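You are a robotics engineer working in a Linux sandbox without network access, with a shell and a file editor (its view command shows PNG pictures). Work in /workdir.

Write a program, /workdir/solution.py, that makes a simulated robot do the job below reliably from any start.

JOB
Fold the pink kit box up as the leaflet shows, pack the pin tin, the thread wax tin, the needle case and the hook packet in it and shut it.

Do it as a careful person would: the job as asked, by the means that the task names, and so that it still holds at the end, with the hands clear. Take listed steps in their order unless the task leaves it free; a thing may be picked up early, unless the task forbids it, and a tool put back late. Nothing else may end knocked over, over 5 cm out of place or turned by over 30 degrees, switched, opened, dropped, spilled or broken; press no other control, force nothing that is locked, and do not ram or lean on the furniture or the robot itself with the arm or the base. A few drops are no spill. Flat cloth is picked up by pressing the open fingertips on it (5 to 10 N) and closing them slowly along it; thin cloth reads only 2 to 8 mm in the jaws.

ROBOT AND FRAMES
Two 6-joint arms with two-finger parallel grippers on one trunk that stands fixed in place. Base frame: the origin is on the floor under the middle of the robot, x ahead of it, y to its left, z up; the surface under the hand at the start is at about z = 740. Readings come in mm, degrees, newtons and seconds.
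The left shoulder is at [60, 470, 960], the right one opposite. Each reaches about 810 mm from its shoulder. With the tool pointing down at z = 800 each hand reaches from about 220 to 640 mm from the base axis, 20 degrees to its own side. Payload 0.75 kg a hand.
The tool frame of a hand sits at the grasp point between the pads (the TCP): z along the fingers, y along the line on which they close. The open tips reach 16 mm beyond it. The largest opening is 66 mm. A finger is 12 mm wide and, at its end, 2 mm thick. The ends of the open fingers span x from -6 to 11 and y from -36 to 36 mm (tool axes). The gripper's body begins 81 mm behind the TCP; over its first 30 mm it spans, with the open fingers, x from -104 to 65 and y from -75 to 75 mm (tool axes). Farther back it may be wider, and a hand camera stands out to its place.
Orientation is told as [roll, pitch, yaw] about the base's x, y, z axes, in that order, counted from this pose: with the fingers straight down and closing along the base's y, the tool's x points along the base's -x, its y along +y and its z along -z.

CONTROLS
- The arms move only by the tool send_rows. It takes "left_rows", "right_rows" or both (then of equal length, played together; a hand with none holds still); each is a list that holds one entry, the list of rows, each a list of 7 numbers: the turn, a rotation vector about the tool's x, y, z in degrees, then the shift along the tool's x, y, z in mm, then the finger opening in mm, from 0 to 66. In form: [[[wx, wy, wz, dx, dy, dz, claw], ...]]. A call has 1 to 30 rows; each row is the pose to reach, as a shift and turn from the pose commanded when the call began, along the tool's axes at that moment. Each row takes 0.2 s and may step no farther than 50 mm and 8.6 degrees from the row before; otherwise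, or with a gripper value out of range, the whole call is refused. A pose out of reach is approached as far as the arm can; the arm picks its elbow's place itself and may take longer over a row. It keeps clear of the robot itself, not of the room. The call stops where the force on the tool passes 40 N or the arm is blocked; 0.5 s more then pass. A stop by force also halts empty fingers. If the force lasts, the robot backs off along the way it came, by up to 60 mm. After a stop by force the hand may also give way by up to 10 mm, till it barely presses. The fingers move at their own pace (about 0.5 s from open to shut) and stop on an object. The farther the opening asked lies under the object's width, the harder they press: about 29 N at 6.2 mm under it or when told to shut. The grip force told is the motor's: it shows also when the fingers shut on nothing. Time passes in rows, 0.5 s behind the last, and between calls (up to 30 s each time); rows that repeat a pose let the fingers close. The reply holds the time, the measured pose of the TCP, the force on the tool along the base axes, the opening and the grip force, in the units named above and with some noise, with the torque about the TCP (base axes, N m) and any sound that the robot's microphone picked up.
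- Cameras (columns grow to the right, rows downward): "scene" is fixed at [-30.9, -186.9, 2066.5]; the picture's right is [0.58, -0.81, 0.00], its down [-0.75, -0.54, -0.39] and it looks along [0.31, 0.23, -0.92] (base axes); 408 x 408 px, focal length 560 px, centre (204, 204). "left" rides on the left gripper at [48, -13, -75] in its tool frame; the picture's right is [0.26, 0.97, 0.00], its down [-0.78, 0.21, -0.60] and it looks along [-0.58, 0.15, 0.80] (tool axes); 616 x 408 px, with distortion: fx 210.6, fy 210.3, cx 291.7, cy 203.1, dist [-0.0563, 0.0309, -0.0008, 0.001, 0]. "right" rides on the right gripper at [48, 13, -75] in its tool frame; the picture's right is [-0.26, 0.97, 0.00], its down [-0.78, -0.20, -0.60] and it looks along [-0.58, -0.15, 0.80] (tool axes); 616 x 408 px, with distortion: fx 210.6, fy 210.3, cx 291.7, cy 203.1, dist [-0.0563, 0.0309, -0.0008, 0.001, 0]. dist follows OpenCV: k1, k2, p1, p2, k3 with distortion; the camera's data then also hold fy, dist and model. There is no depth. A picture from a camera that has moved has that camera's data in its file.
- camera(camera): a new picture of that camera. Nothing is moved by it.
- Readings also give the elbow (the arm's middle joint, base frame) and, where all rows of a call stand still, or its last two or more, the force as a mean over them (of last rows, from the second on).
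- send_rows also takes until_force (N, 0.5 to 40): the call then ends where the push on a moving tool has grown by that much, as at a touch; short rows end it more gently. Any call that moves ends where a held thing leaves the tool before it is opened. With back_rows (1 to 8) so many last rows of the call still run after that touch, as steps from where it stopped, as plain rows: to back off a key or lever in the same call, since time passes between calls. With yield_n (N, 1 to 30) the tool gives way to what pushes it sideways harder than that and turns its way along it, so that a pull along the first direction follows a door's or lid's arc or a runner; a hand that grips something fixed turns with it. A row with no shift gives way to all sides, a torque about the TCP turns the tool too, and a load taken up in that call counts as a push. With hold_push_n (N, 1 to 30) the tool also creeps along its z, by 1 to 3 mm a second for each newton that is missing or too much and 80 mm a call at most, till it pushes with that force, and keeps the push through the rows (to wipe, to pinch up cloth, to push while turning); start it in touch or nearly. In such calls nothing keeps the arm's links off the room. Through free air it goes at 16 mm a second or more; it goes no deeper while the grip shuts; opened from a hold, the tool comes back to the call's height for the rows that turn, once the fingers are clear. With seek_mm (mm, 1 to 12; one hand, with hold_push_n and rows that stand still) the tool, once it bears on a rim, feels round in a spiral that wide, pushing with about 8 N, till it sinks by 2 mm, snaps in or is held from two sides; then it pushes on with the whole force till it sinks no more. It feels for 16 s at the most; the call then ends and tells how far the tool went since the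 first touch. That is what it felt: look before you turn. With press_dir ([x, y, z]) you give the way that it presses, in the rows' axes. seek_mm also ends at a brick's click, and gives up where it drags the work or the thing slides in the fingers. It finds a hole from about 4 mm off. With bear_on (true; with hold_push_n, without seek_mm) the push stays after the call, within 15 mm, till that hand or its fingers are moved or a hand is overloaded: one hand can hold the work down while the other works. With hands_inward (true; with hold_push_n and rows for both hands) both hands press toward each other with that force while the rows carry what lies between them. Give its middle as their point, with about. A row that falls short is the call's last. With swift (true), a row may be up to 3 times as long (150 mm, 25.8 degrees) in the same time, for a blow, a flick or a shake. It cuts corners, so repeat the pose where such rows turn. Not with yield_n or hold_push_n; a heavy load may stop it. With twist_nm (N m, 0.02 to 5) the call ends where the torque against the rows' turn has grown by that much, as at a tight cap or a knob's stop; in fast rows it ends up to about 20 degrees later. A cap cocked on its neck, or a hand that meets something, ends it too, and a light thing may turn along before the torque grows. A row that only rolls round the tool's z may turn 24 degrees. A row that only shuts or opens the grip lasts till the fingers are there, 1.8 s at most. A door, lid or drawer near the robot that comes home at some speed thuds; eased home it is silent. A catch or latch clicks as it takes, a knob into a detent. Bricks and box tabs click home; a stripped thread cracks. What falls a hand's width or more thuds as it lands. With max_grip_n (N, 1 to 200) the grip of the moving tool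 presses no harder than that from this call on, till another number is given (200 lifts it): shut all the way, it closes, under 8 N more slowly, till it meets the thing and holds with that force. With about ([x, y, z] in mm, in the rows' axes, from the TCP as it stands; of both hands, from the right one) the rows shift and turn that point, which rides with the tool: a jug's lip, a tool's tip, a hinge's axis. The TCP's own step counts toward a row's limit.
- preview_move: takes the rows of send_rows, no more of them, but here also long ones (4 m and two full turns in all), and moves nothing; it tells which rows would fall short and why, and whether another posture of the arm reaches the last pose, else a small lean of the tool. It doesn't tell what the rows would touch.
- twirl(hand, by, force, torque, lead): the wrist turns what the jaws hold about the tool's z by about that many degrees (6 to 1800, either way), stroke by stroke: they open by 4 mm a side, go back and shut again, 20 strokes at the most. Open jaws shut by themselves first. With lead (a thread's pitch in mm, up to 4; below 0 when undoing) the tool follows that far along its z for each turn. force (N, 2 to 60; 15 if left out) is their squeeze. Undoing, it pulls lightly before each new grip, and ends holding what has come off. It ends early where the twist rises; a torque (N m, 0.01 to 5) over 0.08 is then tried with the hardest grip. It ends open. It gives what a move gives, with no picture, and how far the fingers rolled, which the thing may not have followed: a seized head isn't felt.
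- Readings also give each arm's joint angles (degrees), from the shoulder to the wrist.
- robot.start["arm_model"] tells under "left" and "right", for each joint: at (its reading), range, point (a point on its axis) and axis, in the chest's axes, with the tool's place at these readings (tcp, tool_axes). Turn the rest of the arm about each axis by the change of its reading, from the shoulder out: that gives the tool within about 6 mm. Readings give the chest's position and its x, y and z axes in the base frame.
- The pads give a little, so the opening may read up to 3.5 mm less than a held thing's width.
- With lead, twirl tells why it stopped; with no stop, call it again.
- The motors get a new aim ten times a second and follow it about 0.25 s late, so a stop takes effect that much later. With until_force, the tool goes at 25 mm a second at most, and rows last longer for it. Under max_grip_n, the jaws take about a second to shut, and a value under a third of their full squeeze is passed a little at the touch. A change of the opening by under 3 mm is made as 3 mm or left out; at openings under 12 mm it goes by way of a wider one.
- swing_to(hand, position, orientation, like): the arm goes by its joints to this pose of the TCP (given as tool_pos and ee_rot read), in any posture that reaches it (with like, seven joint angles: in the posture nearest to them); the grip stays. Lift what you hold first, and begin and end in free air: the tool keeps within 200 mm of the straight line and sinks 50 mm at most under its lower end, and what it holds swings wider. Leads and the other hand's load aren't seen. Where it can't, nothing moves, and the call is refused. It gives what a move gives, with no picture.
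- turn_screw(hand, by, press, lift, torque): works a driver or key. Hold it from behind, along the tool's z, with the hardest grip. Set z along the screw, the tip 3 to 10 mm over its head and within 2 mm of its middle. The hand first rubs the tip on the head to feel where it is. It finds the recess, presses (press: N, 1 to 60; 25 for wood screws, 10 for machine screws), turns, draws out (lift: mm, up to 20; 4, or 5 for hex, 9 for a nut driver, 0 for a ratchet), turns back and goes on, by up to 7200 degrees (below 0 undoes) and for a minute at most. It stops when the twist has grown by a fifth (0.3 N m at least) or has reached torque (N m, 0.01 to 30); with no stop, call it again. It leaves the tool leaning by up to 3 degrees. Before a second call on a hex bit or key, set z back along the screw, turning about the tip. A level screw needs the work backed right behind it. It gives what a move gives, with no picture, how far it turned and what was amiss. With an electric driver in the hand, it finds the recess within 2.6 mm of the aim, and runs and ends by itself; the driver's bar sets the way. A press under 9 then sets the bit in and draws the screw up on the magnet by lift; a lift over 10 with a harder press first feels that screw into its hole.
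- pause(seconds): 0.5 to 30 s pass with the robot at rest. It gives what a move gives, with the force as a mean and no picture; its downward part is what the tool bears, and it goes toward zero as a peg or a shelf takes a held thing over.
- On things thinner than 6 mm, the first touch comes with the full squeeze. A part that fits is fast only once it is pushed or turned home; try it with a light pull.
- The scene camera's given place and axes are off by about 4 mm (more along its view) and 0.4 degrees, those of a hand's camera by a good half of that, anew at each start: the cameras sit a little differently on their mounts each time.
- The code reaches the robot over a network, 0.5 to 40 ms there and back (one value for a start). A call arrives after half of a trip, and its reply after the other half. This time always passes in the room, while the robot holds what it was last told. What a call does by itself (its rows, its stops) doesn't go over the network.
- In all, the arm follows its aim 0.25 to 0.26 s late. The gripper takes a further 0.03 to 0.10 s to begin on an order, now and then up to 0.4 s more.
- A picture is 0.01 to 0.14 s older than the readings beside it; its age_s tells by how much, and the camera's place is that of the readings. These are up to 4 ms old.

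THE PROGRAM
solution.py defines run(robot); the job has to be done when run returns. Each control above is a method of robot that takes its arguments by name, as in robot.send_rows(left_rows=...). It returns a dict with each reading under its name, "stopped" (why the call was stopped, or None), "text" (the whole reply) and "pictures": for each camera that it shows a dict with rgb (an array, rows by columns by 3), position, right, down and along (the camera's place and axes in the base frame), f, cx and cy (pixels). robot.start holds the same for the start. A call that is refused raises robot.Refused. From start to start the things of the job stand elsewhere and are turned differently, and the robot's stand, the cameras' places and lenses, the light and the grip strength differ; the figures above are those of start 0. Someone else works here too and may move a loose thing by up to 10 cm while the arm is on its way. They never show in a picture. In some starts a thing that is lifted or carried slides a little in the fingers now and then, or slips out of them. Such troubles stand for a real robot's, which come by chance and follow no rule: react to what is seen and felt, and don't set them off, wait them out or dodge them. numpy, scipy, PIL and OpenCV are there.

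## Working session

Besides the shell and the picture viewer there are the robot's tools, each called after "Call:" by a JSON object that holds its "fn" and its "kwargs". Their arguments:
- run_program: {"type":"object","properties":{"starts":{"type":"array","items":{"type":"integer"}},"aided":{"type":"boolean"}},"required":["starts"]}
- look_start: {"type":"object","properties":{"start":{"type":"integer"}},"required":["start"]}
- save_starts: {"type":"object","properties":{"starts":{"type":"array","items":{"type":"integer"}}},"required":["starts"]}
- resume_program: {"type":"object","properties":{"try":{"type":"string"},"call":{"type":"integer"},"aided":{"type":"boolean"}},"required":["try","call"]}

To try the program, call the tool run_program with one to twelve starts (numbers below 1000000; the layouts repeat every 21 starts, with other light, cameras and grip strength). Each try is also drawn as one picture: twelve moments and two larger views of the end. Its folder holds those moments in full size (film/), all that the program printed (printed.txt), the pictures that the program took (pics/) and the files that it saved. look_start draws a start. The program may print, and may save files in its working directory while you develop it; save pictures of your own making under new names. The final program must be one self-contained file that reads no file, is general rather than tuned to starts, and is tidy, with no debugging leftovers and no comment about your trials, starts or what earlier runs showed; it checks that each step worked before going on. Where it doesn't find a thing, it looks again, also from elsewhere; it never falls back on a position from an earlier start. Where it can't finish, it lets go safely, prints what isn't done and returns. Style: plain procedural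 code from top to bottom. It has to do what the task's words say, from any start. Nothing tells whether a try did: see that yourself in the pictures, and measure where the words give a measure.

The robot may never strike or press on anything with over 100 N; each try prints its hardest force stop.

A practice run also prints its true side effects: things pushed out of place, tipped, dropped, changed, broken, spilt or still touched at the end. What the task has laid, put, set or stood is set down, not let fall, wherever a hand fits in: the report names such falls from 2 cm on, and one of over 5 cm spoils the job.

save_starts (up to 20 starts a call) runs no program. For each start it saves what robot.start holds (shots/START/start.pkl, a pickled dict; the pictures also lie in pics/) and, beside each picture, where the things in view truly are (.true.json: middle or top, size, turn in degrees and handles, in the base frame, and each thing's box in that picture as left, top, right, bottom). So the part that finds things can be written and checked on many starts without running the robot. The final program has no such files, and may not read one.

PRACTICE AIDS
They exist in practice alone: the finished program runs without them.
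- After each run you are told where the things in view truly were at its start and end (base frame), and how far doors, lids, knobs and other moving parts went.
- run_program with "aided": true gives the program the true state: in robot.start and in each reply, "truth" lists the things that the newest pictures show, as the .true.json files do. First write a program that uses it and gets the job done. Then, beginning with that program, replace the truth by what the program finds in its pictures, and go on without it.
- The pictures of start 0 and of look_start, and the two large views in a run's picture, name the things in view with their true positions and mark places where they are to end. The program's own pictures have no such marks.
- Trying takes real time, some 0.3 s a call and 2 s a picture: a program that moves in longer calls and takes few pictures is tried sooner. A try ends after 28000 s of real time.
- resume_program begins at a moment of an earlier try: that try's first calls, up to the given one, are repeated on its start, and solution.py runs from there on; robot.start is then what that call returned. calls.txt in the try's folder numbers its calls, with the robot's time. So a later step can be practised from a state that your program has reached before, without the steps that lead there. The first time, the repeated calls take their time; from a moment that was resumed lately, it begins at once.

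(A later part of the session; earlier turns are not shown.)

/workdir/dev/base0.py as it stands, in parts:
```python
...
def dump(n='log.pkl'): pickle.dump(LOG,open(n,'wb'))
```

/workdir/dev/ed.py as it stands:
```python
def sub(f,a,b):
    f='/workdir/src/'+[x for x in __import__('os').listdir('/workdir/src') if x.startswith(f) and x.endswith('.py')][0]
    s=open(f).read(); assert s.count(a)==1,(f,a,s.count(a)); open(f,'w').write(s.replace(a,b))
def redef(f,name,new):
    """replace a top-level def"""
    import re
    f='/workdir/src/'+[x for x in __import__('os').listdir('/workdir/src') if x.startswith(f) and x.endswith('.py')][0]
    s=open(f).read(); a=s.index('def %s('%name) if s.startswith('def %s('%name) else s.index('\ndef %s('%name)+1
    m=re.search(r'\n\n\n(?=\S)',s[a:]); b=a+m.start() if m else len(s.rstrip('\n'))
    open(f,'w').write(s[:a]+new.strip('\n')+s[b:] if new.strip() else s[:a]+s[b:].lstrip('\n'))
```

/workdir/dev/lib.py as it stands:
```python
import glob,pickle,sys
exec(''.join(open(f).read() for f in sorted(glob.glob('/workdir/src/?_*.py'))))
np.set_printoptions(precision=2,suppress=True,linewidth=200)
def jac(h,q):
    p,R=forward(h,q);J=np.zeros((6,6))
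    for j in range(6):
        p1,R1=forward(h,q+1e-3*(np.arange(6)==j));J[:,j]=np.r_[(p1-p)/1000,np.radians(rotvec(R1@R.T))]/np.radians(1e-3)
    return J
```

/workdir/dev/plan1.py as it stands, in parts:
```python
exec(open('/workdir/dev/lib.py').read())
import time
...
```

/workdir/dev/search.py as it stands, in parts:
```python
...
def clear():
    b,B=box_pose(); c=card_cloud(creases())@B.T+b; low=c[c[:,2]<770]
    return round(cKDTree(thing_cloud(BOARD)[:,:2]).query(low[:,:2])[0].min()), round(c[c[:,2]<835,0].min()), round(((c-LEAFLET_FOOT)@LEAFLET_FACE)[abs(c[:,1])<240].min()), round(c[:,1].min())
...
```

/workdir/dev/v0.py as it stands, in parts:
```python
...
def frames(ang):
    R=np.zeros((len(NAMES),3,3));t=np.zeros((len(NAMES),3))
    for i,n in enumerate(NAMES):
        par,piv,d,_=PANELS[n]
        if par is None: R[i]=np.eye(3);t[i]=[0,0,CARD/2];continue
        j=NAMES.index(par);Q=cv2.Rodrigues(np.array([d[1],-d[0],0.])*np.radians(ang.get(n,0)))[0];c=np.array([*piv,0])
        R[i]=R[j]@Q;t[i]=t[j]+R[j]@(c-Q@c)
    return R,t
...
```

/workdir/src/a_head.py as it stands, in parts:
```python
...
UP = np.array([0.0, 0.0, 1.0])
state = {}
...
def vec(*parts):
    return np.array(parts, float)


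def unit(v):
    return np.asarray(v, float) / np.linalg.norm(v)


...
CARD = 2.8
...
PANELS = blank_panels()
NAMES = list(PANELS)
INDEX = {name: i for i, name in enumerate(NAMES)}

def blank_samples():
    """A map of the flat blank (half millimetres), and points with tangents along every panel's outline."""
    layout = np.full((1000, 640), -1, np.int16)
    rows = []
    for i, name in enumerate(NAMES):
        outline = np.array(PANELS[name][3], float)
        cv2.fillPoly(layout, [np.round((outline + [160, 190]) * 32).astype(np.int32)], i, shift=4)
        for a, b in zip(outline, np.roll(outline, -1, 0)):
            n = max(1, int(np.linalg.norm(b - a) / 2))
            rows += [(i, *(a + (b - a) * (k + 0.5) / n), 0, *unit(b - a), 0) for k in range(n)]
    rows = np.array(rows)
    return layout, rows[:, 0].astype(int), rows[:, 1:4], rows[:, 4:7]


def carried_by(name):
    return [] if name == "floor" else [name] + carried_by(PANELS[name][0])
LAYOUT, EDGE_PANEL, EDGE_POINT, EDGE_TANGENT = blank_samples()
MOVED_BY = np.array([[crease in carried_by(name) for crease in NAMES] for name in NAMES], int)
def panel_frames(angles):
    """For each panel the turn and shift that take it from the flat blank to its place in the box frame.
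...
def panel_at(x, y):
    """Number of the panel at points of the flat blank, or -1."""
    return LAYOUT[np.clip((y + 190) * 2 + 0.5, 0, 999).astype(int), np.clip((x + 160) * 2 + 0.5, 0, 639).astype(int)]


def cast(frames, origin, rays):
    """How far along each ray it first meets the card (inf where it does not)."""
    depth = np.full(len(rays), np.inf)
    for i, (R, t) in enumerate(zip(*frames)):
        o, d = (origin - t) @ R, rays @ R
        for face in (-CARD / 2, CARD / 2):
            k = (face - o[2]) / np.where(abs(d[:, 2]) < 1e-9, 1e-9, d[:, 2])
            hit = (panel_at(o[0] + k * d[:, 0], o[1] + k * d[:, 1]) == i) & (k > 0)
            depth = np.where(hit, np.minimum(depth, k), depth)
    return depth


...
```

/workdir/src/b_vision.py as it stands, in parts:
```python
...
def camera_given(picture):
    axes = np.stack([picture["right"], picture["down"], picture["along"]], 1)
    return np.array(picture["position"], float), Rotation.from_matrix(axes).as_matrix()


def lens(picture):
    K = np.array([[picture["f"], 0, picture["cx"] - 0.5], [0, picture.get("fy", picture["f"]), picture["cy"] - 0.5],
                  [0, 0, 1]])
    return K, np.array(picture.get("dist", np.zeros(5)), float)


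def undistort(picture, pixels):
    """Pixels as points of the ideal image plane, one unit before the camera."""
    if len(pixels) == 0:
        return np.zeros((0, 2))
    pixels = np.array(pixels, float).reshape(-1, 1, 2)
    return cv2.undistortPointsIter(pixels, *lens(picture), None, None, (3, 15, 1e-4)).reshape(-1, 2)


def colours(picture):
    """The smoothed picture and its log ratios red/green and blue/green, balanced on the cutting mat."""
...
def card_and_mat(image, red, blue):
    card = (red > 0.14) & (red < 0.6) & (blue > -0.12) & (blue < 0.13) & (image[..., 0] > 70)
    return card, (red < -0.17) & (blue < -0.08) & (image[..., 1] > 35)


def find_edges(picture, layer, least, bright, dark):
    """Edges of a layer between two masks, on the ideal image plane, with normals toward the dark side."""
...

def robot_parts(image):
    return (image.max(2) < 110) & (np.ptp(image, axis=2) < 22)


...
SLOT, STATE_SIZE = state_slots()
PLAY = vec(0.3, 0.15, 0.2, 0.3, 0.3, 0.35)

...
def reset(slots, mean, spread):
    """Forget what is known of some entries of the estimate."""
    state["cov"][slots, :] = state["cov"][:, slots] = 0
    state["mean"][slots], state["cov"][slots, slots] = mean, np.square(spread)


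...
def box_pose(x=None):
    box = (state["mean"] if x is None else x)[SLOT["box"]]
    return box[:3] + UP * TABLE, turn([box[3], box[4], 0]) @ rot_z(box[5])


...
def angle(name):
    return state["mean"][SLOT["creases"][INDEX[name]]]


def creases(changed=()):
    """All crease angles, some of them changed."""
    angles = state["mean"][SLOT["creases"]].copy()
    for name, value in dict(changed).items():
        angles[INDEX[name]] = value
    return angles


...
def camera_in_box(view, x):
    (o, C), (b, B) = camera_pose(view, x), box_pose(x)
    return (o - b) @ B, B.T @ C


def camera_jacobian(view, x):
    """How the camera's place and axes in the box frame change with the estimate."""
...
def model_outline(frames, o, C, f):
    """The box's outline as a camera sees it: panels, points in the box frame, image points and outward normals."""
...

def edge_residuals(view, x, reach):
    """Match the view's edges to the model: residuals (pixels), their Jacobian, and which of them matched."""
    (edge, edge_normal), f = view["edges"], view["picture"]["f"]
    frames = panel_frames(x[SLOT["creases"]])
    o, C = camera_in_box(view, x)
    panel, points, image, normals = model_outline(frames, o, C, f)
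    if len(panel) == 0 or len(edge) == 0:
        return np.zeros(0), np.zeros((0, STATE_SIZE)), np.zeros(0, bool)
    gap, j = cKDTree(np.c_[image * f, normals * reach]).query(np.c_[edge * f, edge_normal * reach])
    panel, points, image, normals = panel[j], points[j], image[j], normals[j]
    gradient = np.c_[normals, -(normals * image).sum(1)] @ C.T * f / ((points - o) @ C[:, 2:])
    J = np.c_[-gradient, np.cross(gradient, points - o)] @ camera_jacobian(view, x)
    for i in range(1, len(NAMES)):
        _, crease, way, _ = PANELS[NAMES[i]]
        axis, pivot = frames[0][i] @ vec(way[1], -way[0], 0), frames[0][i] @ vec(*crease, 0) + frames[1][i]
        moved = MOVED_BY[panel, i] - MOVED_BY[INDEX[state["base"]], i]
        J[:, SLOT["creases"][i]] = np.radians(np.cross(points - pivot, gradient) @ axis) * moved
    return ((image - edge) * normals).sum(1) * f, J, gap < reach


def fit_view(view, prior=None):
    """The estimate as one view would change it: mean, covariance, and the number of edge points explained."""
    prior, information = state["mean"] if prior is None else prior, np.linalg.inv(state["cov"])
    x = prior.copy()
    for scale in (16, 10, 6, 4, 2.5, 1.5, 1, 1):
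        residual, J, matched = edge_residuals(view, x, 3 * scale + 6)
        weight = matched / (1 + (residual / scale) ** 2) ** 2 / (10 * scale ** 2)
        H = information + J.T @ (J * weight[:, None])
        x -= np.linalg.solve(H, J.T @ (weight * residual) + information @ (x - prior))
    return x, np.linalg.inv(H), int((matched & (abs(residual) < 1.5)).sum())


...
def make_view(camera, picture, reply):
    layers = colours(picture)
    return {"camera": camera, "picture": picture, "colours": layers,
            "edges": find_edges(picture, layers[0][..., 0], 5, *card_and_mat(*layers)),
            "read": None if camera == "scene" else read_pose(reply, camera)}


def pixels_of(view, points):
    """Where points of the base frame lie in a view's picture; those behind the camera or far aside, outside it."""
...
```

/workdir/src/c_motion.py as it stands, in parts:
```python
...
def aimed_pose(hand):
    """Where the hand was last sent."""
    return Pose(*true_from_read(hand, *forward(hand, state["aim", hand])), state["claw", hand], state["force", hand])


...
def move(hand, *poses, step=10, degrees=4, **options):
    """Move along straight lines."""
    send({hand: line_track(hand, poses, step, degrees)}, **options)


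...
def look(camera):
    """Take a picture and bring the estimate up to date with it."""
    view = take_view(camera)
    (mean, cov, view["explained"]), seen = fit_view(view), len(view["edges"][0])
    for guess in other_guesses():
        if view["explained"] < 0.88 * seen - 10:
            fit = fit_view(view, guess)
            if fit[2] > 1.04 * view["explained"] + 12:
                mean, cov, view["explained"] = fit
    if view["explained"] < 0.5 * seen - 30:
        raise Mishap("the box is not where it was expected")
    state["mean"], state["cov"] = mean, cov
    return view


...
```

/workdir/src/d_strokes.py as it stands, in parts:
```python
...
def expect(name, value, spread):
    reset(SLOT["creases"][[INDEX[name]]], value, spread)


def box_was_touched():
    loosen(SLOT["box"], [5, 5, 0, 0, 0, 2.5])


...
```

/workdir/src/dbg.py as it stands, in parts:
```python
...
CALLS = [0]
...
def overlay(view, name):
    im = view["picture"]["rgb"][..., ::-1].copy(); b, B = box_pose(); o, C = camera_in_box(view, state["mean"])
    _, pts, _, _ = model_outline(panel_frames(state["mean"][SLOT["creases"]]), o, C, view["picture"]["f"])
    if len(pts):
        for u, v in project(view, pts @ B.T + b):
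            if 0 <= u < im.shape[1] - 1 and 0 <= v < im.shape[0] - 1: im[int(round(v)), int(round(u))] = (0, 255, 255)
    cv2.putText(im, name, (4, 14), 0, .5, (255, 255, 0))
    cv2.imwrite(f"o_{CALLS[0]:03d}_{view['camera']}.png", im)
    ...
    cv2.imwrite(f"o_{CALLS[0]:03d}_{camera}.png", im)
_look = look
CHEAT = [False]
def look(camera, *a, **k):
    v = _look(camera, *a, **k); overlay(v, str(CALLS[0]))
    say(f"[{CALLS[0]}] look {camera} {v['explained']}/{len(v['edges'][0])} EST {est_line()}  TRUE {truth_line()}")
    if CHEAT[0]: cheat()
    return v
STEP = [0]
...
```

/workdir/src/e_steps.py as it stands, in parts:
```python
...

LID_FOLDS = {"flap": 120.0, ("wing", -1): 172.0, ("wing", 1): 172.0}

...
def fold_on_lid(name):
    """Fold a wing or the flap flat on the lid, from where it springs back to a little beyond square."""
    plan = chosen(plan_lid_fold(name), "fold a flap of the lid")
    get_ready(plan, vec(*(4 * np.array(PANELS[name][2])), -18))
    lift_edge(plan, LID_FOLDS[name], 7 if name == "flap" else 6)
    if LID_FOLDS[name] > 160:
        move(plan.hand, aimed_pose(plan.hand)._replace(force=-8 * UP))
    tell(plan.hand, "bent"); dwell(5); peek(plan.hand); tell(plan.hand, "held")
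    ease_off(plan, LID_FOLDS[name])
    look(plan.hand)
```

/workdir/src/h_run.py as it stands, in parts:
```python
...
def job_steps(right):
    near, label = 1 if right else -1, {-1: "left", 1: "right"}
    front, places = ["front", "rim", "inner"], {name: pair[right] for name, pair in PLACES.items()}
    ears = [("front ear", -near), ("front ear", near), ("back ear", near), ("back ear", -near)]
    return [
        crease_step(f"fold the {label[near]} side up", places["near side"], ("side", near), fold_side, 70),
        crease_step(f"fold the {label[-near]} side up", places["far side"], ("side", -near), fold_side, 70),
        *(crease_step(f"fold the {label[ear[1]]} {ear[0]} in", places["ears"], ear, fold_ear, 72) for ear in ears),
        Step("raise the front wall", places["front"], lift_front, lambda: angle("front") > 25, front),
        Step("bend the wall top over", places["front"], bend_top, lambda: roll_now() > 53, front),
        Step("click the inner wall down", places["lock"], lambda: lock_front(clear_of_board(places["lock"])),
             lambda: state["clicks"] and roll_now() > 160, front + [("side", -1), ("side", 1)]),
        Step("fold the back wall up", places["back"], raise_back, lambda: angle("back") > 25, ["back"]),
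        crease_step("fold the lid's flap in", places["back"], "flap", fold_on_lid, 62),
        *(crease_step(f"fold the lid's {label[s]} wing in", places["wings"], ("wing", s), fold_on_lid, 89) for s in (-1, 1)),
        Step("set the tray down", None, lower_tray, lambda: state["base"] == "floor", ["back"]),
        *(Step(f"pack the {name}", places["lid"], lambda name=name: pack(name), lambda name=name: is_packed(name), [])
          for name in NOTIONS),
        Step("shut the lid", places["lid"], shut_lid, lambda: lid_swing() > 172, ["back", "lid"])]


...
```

View /workdir/view/a.png

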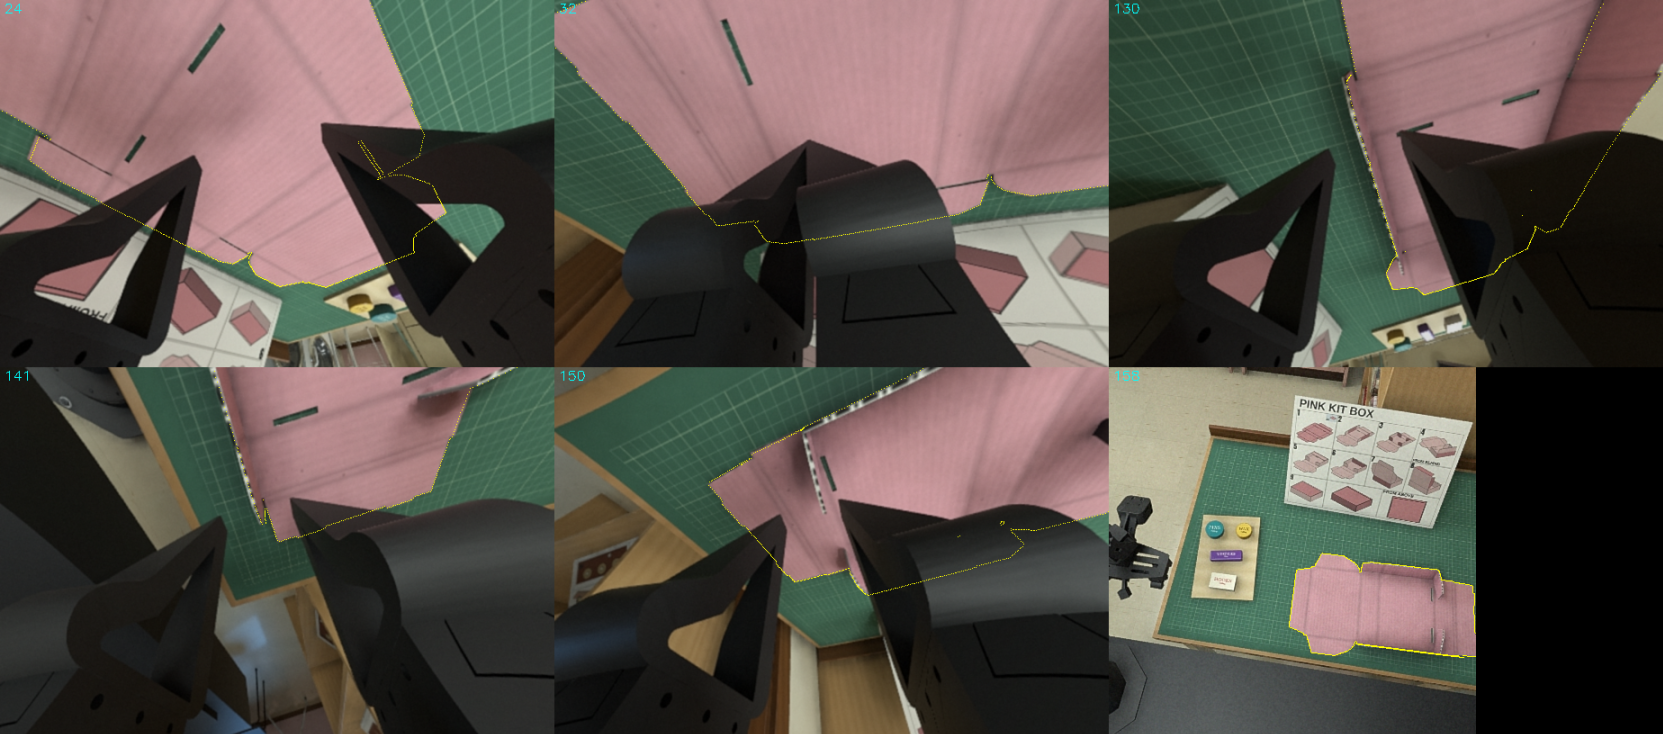

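```bash
cd /workdir; cat > /tmp/t.py <<'EOF'
exec(open('/workdir/dev/lib.py').read())
import json
def load(f):
    p=json.load(open(f[:-4]+'.json')); p['rgb']=cv2.imread(f)[...,::-1].copy(); return p
def cut_mask(image,red,blue):
    card=card_and_mat(image,red,blue)[0].astype(np.uint8)
    pale=(red<0.1)&(red>-0.12)&(blue>-0.3)&(blue<0.06)&(image[...,1]>cv2.medianBlur(image[...,1].astype(np.uint8),15)*0.95)
    return pale&(cv2.morphologyEx(card,cv2.MORPH_CLOSE,np.ones((13,13)))>0)
fs=[f for f in sorted(glob.glob('runs/057_start3/pics/*.png'))][36:44:2]+[f for f in sorted(glob.glob('runs/057_start4/pics/*.png'))][44:125:10]
ims=[]
for f in fs[:12]:
    p=load(f); L=colours(p); im=p['rgb'][...,::-1].copy(); im[cut_mask(*L)]=(255,0,0); cv2.putText(im,f[-14:],(4,14),0,.5,(255,255,0)); ims.append(np.pad(im,((0,0),(0,616-im.shape[1]),(0,0))))
cv2.imwrite('view/a.png',cv2.resize(np.vstack([np.hstack(ims[i:i+3]) for i in range(0,12,3)]),None,fx=.9,fy=.9,interpolation=cv2.INTER_AREA))
print(list(p))
EOF
python3 /tmp/t.py
```

```text
['position', 'right', 'down', 'along', 'f', 'cx', 'cy', 'fy', 'dist', 'model', 'age_s', 'rgb']
```

View /workdir/view/a.png

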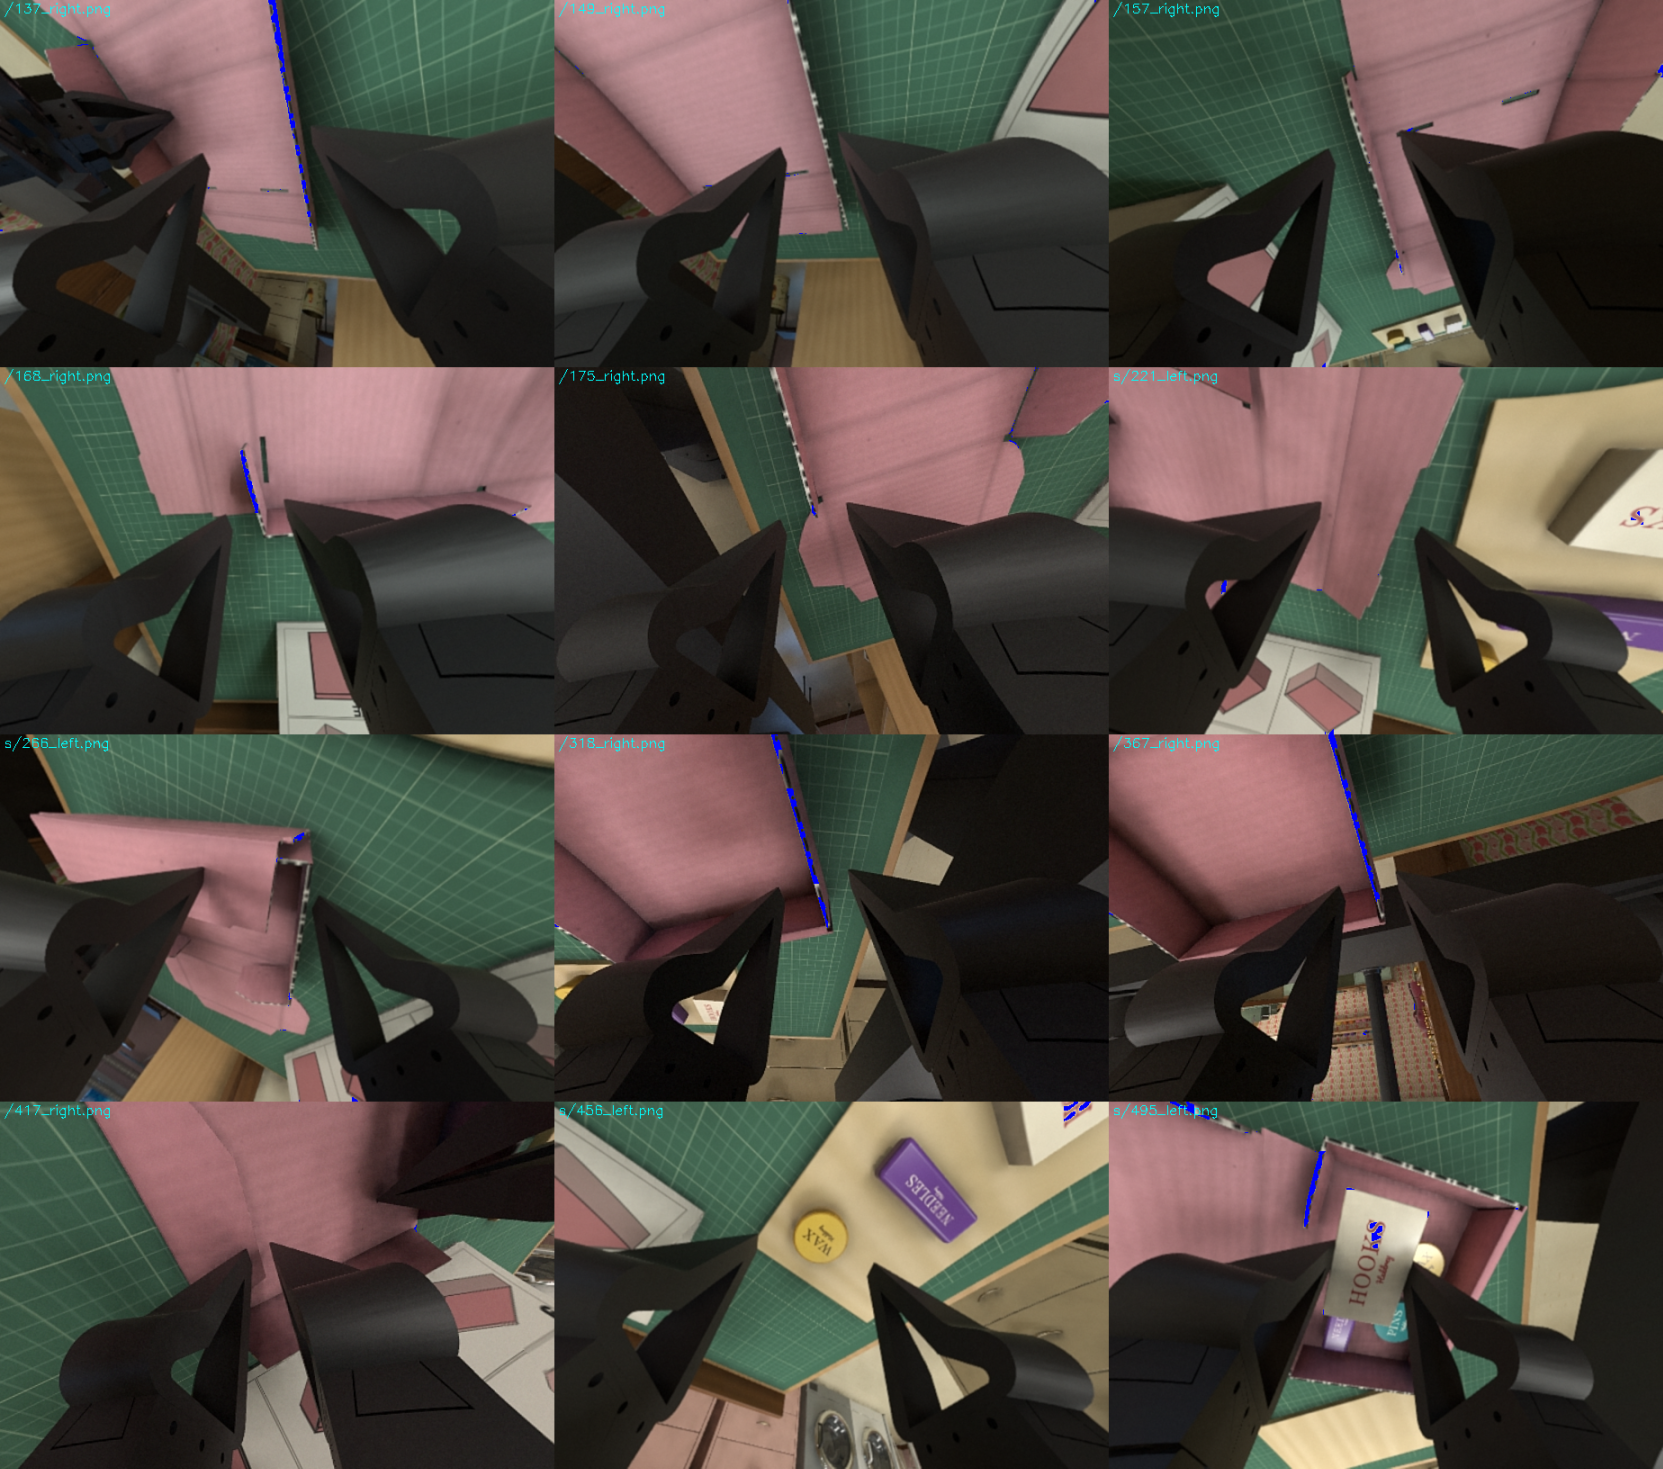

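```bash
cd /workdir; ls -l --time-style=full-iso runs/057_start3/o_005* runs/057_start3/o_204* runs/057_start4/o_005* runs/057_start4/dbg.txt runs/057_start*/film.png runs/057_start4/pics/00[46]*png| cut -c30-; cat > dev/load.py <<'EOF'
exec(open('/workdir/dev/lib.py').read())
import json
def say(*a): pass
TRUTH={}
def load(f):
    p=json.load(open(f[:-4]+'.json')); p['rgb']=cv2.imread(f)[...,::-1].copy(); return p
def load_cp(f):
    st,n=pickle.load(open(f,'rb')); state.clear(); state.update(st)
def view_of(f):
    p=load(f); cam=f.split('_')[-1][:-4]
    if cam=='scene': return make_view(cam,p,None)
    o,C=camera_given(p); mo,mC=state['mount',cam]; R=C@mC.T
    return make_view(cam,p,{cam+'_tool_pos':o-R@mo,cam+'_ee_rot':Rotation.from_matrix(R@np.diag([-1.,1,-1])).as_euler('xyz',degrees=True)})
EOF
cat > /tmp/t.py <<'EOF'
exec(open('/workdir/dev/load.py').read())
fs=sorted(glob.glob('runs/057_start3/pics/*right.png'))[1:6]; out=[]
for f in fs:
    load_cp('runs/057_start3/cp_00.pkl'); v=view_of(f); reset(SLOT['right','play'],0,PLAY); state['mean'],state['cov'],n=fit_view(v); b,B=box_pose()
    g=np.stack(np.meshgrid(np.arange(-100,100,.2),np.arange(-80,-50,.2),[CARD]),-1)[:,:,0]
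    px=pixels_of(v,g.reshape(-1,3)@B.T+b).astype(np.float32).reshape(*g.shape[:2],2)
    im=cv2.remap(v['picture']['rgb'][...,::-1].copy(),px,None,cv2.INTER_CUBIC)
    for x in range(-100,100,10): im[:8+8*(x%50==0),(x+100)*5]=255
    for y in range(-80,-50,5): im[(y+80)*5,490:510]=255
    out.append(im)
cv2.imwrite('view/a.png',np.vstack(out))
EOF
python3 /tmp/t.py
```

```text
841 1970-01-01 00:00:00.000000000 +0000 runs/057_start3/film.png
172 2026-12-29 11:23:26.893691188 +0000 runs/057_start3/o_005_left.png
562 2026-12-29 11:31:08.553670456 +0000 runs/057_start3/o_204_right.png
900 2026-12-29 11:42:34.949639630 +0000 runs/057_start4/dbg.txt
439 1970-01-01 00:00:00.000000000 +0000 runs/057_start4/film.png
036 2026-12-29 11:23:25.917691232 +0000 runs/057_start4/o_005_left.png
956 1970-01-01 00:00:00.000000000 +0000 runs/057_start4/pics/004_scene.png
829 1970-01-01 00:00:00.000000000 +0000 runs/057_start4/pics/006_left.png
```

View /workdir/view/a.png

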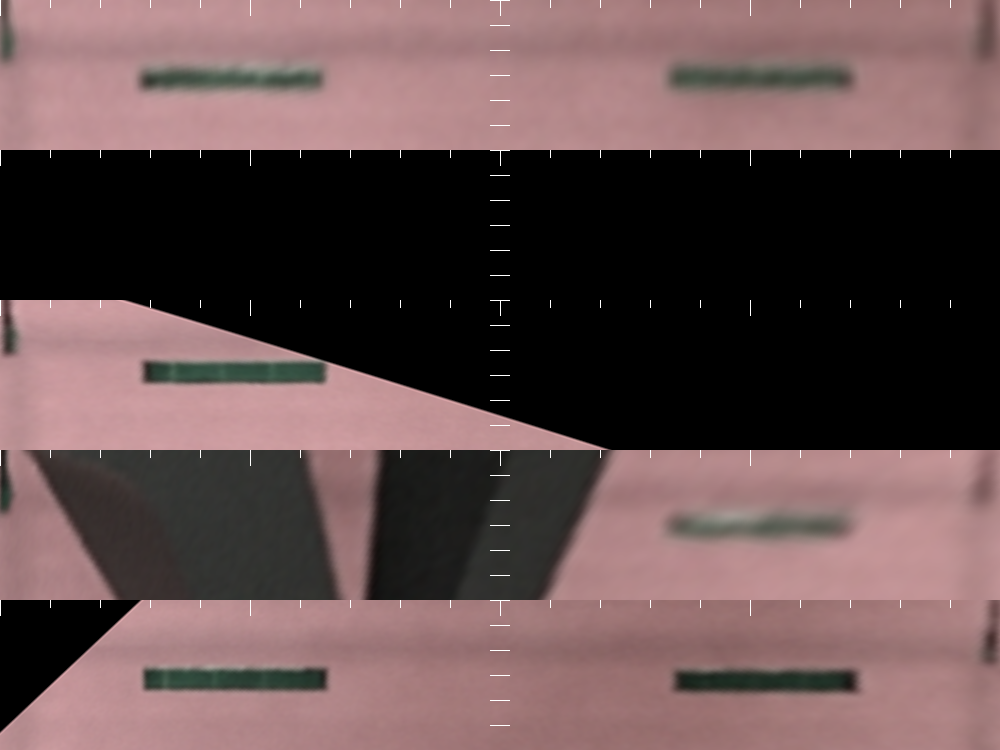

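```bash
cd /workdir; cat > /tmp/ed1.py <<'EOF'
exec(open('/workdir/dev/ed.py').read())
redef('a_','blank_samples','''
def blank_samples():
    """A map of the flat blank (half millimetres), and points with tangents along every outline and slot."""
    layout = np.full((1000, 640), -1, np.int16)
    slots = [[(s * x, y) for x, y in [(35.2, -67), (35.2, -62.8), (71.5, -62.8), (71.5, -67)]][::s] for s in (-1, 1)]
    rows = []
    for i, outline in [(i, PANELS[name][3]) for i, name in enumerate(NAMES)] + [(-1, slot) for slot in slots]:
        outline = np.array(outline, float)
        cv2.fillPoly(layout, [np.round((outline + [160, 190]) * 32).astype(np.int32)], i, shift=4)
        for a, b in zip(outline, np.roll(outline, -1, 0)):
            n = max(1, int(np.linalg.norm(b - a) / 2))
            rows += [(max(i, 0), *(a + (b - a) * (k + 0.5) / n), 0, *unit(b - a), 0) for k in range(n)]
    rows = np.array(rows)
    return layout, rows[:, 0].astype(int), rows[:, 1:4], rows[:, 4:7]
''')
sub('a_','''def cast(''','''CUT_EDGE = panel_at(*(EDGE_POINT + 1.5 * np.cross(EDGE_TANGENT, UP))[:, :2].T) < 0


def cast(''')
sub('b_','''def robot_parts(''','''def find_flutes(picture, image, red, blue):
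    """The pale flutes that show in the card's cut edges, on the ideal image plane."""
    green, card = image[..., 1], card_and_mat(image, red, blue)[0].astype(np.uint8)
    peaks = (green == cv2.dilate(green, np.ones((3, 3)))) & (cv2.morphologyEx(green, cv2.MORPH_OPEN, np.ones((11, 11))) < 0.8 * green)
    pale = (abs(red) < 0.11) & (blue > -0.3) & (blue < 0.06) & (green > 70)
    return undistort(picture, np.argwhere(peaks & pale & (cv2.dilate(card, np.ones((11, 11))) > 0))[:, ::-1])


def robot_parts(''')
redef('b_','model_outline','''
def model_edges(frames, o, C, f, cut):
    """The box's outline, or the middles of its cut edges, as a camera sees them:
    panels, points in the box frame, image points and outward normals."""
    R, t = frames[0][EDGE_PANEL], frames[1][EDGE_PANEL]
    eye = np.einsum("nij,ni->nj", R, o - t) - EDGE_POINT
    rim_seen = eye[:, 0] * EDGE_TANGENT[:, 1] - eye[:, 1] * EDGE_TANGENT[:, 0] > 0
    flat = EDGE_POINT + np.outer(np.sign(eye[:, 2]) * np.where(rim_seen, -1, 1), UP * CARD / 2 * (not cut))
    points = np.einsum("nij,nj->ni", R, flat) + t
    seen, tangent = (points - o) @ C, np.einsum("nij,nj->ni", R, EDGE_TANGENT) @ C
    image = seen[:, :2] / np.maximum(seen[:, 2:], 1)
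    along = tangent[:, :2] - image * tangent[:, 2:]
    normals = along[:, ::-1] * [-1, 1] * np.sign(eye[:, 2:]) / (np.linalg.norm(along, axis=1, keepdims=True) + 1e-9)
    k = np.nonzero((seen[:, 2] > 20) & (abs(image) < 2.2).all(1) & (rim_seen & CUT_EDGE | (not cut)))[0]
    depth = cast(frames, o, np.c_[image[k] + normals[k] * 1.5 / f * (not cut), np.ones(len(k))] @ C.T)
    k = k[depth > seen[k, 2] - 4 if cut else np.isinf(depth)]
    return EDGE_PANEL[k], points[k], image[k], normals[k]
''')
redef('b_','edge_residuals','''
def edge_residuals(view, x, reach):
    """Match the view's edges and flutes to the model: residuals (pixels), their Jacobian, and what each counts."""
    frames, (o, C), f = panel_frames(x[SLOT["creases"]]), camera_in_box(view, x), view["picture"]["f"]
    matches = [(np.zeros(0, int), np.zeros((0, 3)), np.zeros((0, 2)), np.zeros((0, 2)), np.zeros((0, 2)), np.zeros(0))]
    for cut, (seen, facing) in enumerate((view["edges"], (view["flutes"], 0 * view["flutes"]))):
        panel, points, image, normals = model_edges(frames, o, C, f, cut)
        if len(panel) and len(seen):
            gap, j = cKDTree(np.c_[image * f, normals * reach * (not cut)]).query(np.c_[seen * f, facing * reach])
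            matches.append((panel[j], points[j], image[j], normals[j] / (1 + cut), seen, (gap < reach) * FLUTE_WORTH ** cut))
    panel, points, image, normals, seen, counts = map(np.concatenate, zip(*matches))
    gradient = np.c_[normals, -(normals * image).sum(1)] @ C.T * f / ((points - o) @ C[:, 2:])
    J = np.c_[-gradient, np.cross(gradient, points - o)] @ camera_jacobian(view, x)
    for i in range(1, len(NAMES)):
        _, crease, way, _ = PANELS[NAMES[i]]
        axis, pivot = frames[0][i] @ vec(way[1], -way[0], 0), frames[0][i] @ vec(*crease, 0) + frames[1][i]
        moved = MOVED_BY[panel, i] - MOVED_BY[INDEX[state["base"]], i]
        J[:, SLOT["creases"][i]] = np.radians(np.cross(points - pivot, gradient) @ axis) * moved
    return ((image - seen) * normals).sum(1) * f, J, counts
''')
sub('b_','''        residual, J, matched = edge_residuals(view, x, 3 * scale + 6)
        weight = matched /''','''        residual, J, counts = edge_residuals(view, x, 3 * scale + 6)
        weight = counts /''')
sub('b_','int((matched & (abs(residual) < 1.5)).sum())','int(counts[abs(residual) < 1.5].sum())')
sub('b_','''PLAY = vec(''','''FLUTE_WORTH = 5
PLAY = vec(''')
sub('b_','''            "edges": find_edges(picture, layers[0][..., 0], 5, *card_and_mat(*layers)),
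''','''            "edges": find_edges(picture, layers[0][..., 0], 5, *card_and_mat(*layers)), "flutes": find_flutes(picture, *layers),
''')
sub('c_','''        if view["explained"] < 0.88 * seen - 10:''','''        if view["explained"] < 0.92 * seen + FLUTE_WORTH * len(view["flutes"]) - 10:''')
sub('e_','''("wing", -1): 172.0, ("wing", 1): 172.0''','''("wing", -1): 162.0, ("wing", 1): 162.0''')
sub('e_','''    if LID_FOLDS[name] > 160:
        move(plan.hand, aimed_pose(plan.hand)._replace(force=-8 * UP))
''','')
sub('h_','fold_on_lid, 89)','fold_on_lid, 88)')
s=open('/workdir/src/dbg.py').read()
s=s.replace('''    _, pts, _, _ = model_outline(panel_frames(state["mean"][SLOT["creases"]]), o, C, view["picture"]["f"])
''','''    pts = np.vstack([model_edges(panel_frames(state["mean"][SLOT["creases"]]), o, C, view["picture"]["f"], c)[1][::1 + c] for c in (0, 1)])
''')
s=s.replace('''    v = _look(camera, *a, **k); overlay(v, str(CALLS[0]))
''','''    pre = {k: copy.deepcopy(state[k]) for k in ("mean", "cov", "base", "things", ("mount", "left"), ("mount", "right"))}
    try: v = _look(camera, *a, **k)
    except Mishap: overlay(LASTVIEW[0], "LOST"); raise
    finally:
        w = LASTVIEW[0]; pic = dict(w["picture"]); pic["rgb"] = cv2.imencode(".png", pic["rgb"])[1]
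        pickle.dump((pre, camera, pic, w["read"], dict(TRUTH), STEP[0]), open(f"v_{CALLS[0]:03d}.pkl", "wb"))
    overlay(v, str(CALLS[0]))
''').replace("{len(v['edges'][0])} EST","{len(v['edges'][0])}+{len(v['flutes'])} EST")
s=s.replace('''_look = look
''','''_look = look
LASTVIEW = [None]
_take_view = take_view
def take_view(camera): LASTVIEW[0] = _take_view(camera); return LASTVIEW[0]
''')
open('/workdir/src/dbg.py','w').write(s)
EOF
python3 /tmp/ed1.py
cat >> dev/load.py <<'EOF'
def draw(v,tag=''):
    im=v['picture']['rgb'][...,::-1].copy(); b,B=box_pose(); o,C=camera_in_box(v,state['mean']); K,D=lens(v['picture'])
    for c,col in ((0,(0,255,255)),(1,(255,255,0))):
        pts=model_edges(panel_frames(creases()),o,C,v['picture']['f'],c)[1]
        if len(pts):
            for u,w in pixels_of(v,pts@B.T+b):
                if 0<=u<im.shape[1]-1 and 0<=w<im.shape[0]-1: im[int(round(w)),int(round(u))]=col
    for pts,col,r in ((v['flutes'],(255,0,0),1),(v['edges'][0],(0,0,255),0)):
        if len(pts):
            for u,w in cv2.projectPoints(np.c_[pts,np.ones(len(pts))],np.zeros(3),np.zeros(3),K,D)[0].reshape(-1,2): cv2.circle(im,(int(round(u)),int(round(w))),r,col,-1)
    cv2.putText(im,tag,(4,14),0,.5,(255,255,0)); return np.pad(im,((0,0),(0,616-im.shape[1]),(0,0)))
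def sheet(ims,c=3,s=.9):
    while len(ims)%c: ims.append(ims[0]*0)
    cv2.imwrite('/workdir/view/a.png',cv2.resize(np.vstack([np.hstack(ims[i:i+c]) for i in range(0,len(ims),c)]),None,fx=s,fy=s,interpolation=cv2.INTER_AREA))
EOF
cat > /tmp/t.py <<'EOF'
exec(open('/workdir/dev/load.py').read())
import time
fs=sorted(glob.glob('runs/057_start3/pics/*.png')); ims=[]
for f in fs[40:47]:
    for guess in (82,2):
        load_cp('runs/057_start3/cp_03.pkl'); v=view_of(f); reset(SLOT['right','play'],0,PLAY); expect(("front ear",-1),guess,8); box_was_touched()
        t=time.time(); state['mean'],state['cov'],n=fit_view(v); print(f[-14:],guess,n,len(v['edges'][0]),len(v['flutes']),[round(angle(k)) for k in (("front ear",-1),("front ear",1),("side",-1),("side",1))],round(time.time()-t,2))
        if guess==82: ims.append(draw(v,f[-14:]))
sheet(ims[:6])
EOF
python3 /tmp/t.py
```

```text
/157_right.png 82 337 304 44 [82, 82, 79, 81] 0.09
/157_right.png 2 347 304 44 [2, 82, 79, 81] 0.09
/163_right.png 82 285 340 28 [82, 82, 79, 81] 0.08
/163_right.png 2 285 340 28 [2, 82, 79, 81] 0.08
/168_right.png 82 420 388 17 [82, 81, 79, 81] 0.12
/168_right.png 2 420 388 17 [2, 81, 79, 81] 0.11
/170_right.png 82 507 455 24 [82, 81, 79, 81] 0.11
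/170_right.png 2 562 455 24 [-2, 81, 79, 81] 0.11
/176_right.png 82 570 618 22 [82, 82, 79, 81] 0.12
/176_right.png 2 541 618 22 [8, 82, 80, 81] 0.12
/180_right.png 82 542 380 45 [82, 81, 79, 81] 0.1
/180_right.png 2 508 380 45 [4, 82, 79, 81] 0.1
/188_scene.png 82 608 460 72 [82, 81, 79, 81] 0.1
/188_scene.png 2 608 460 72 [1, 81, 79, 81] 0.1
```

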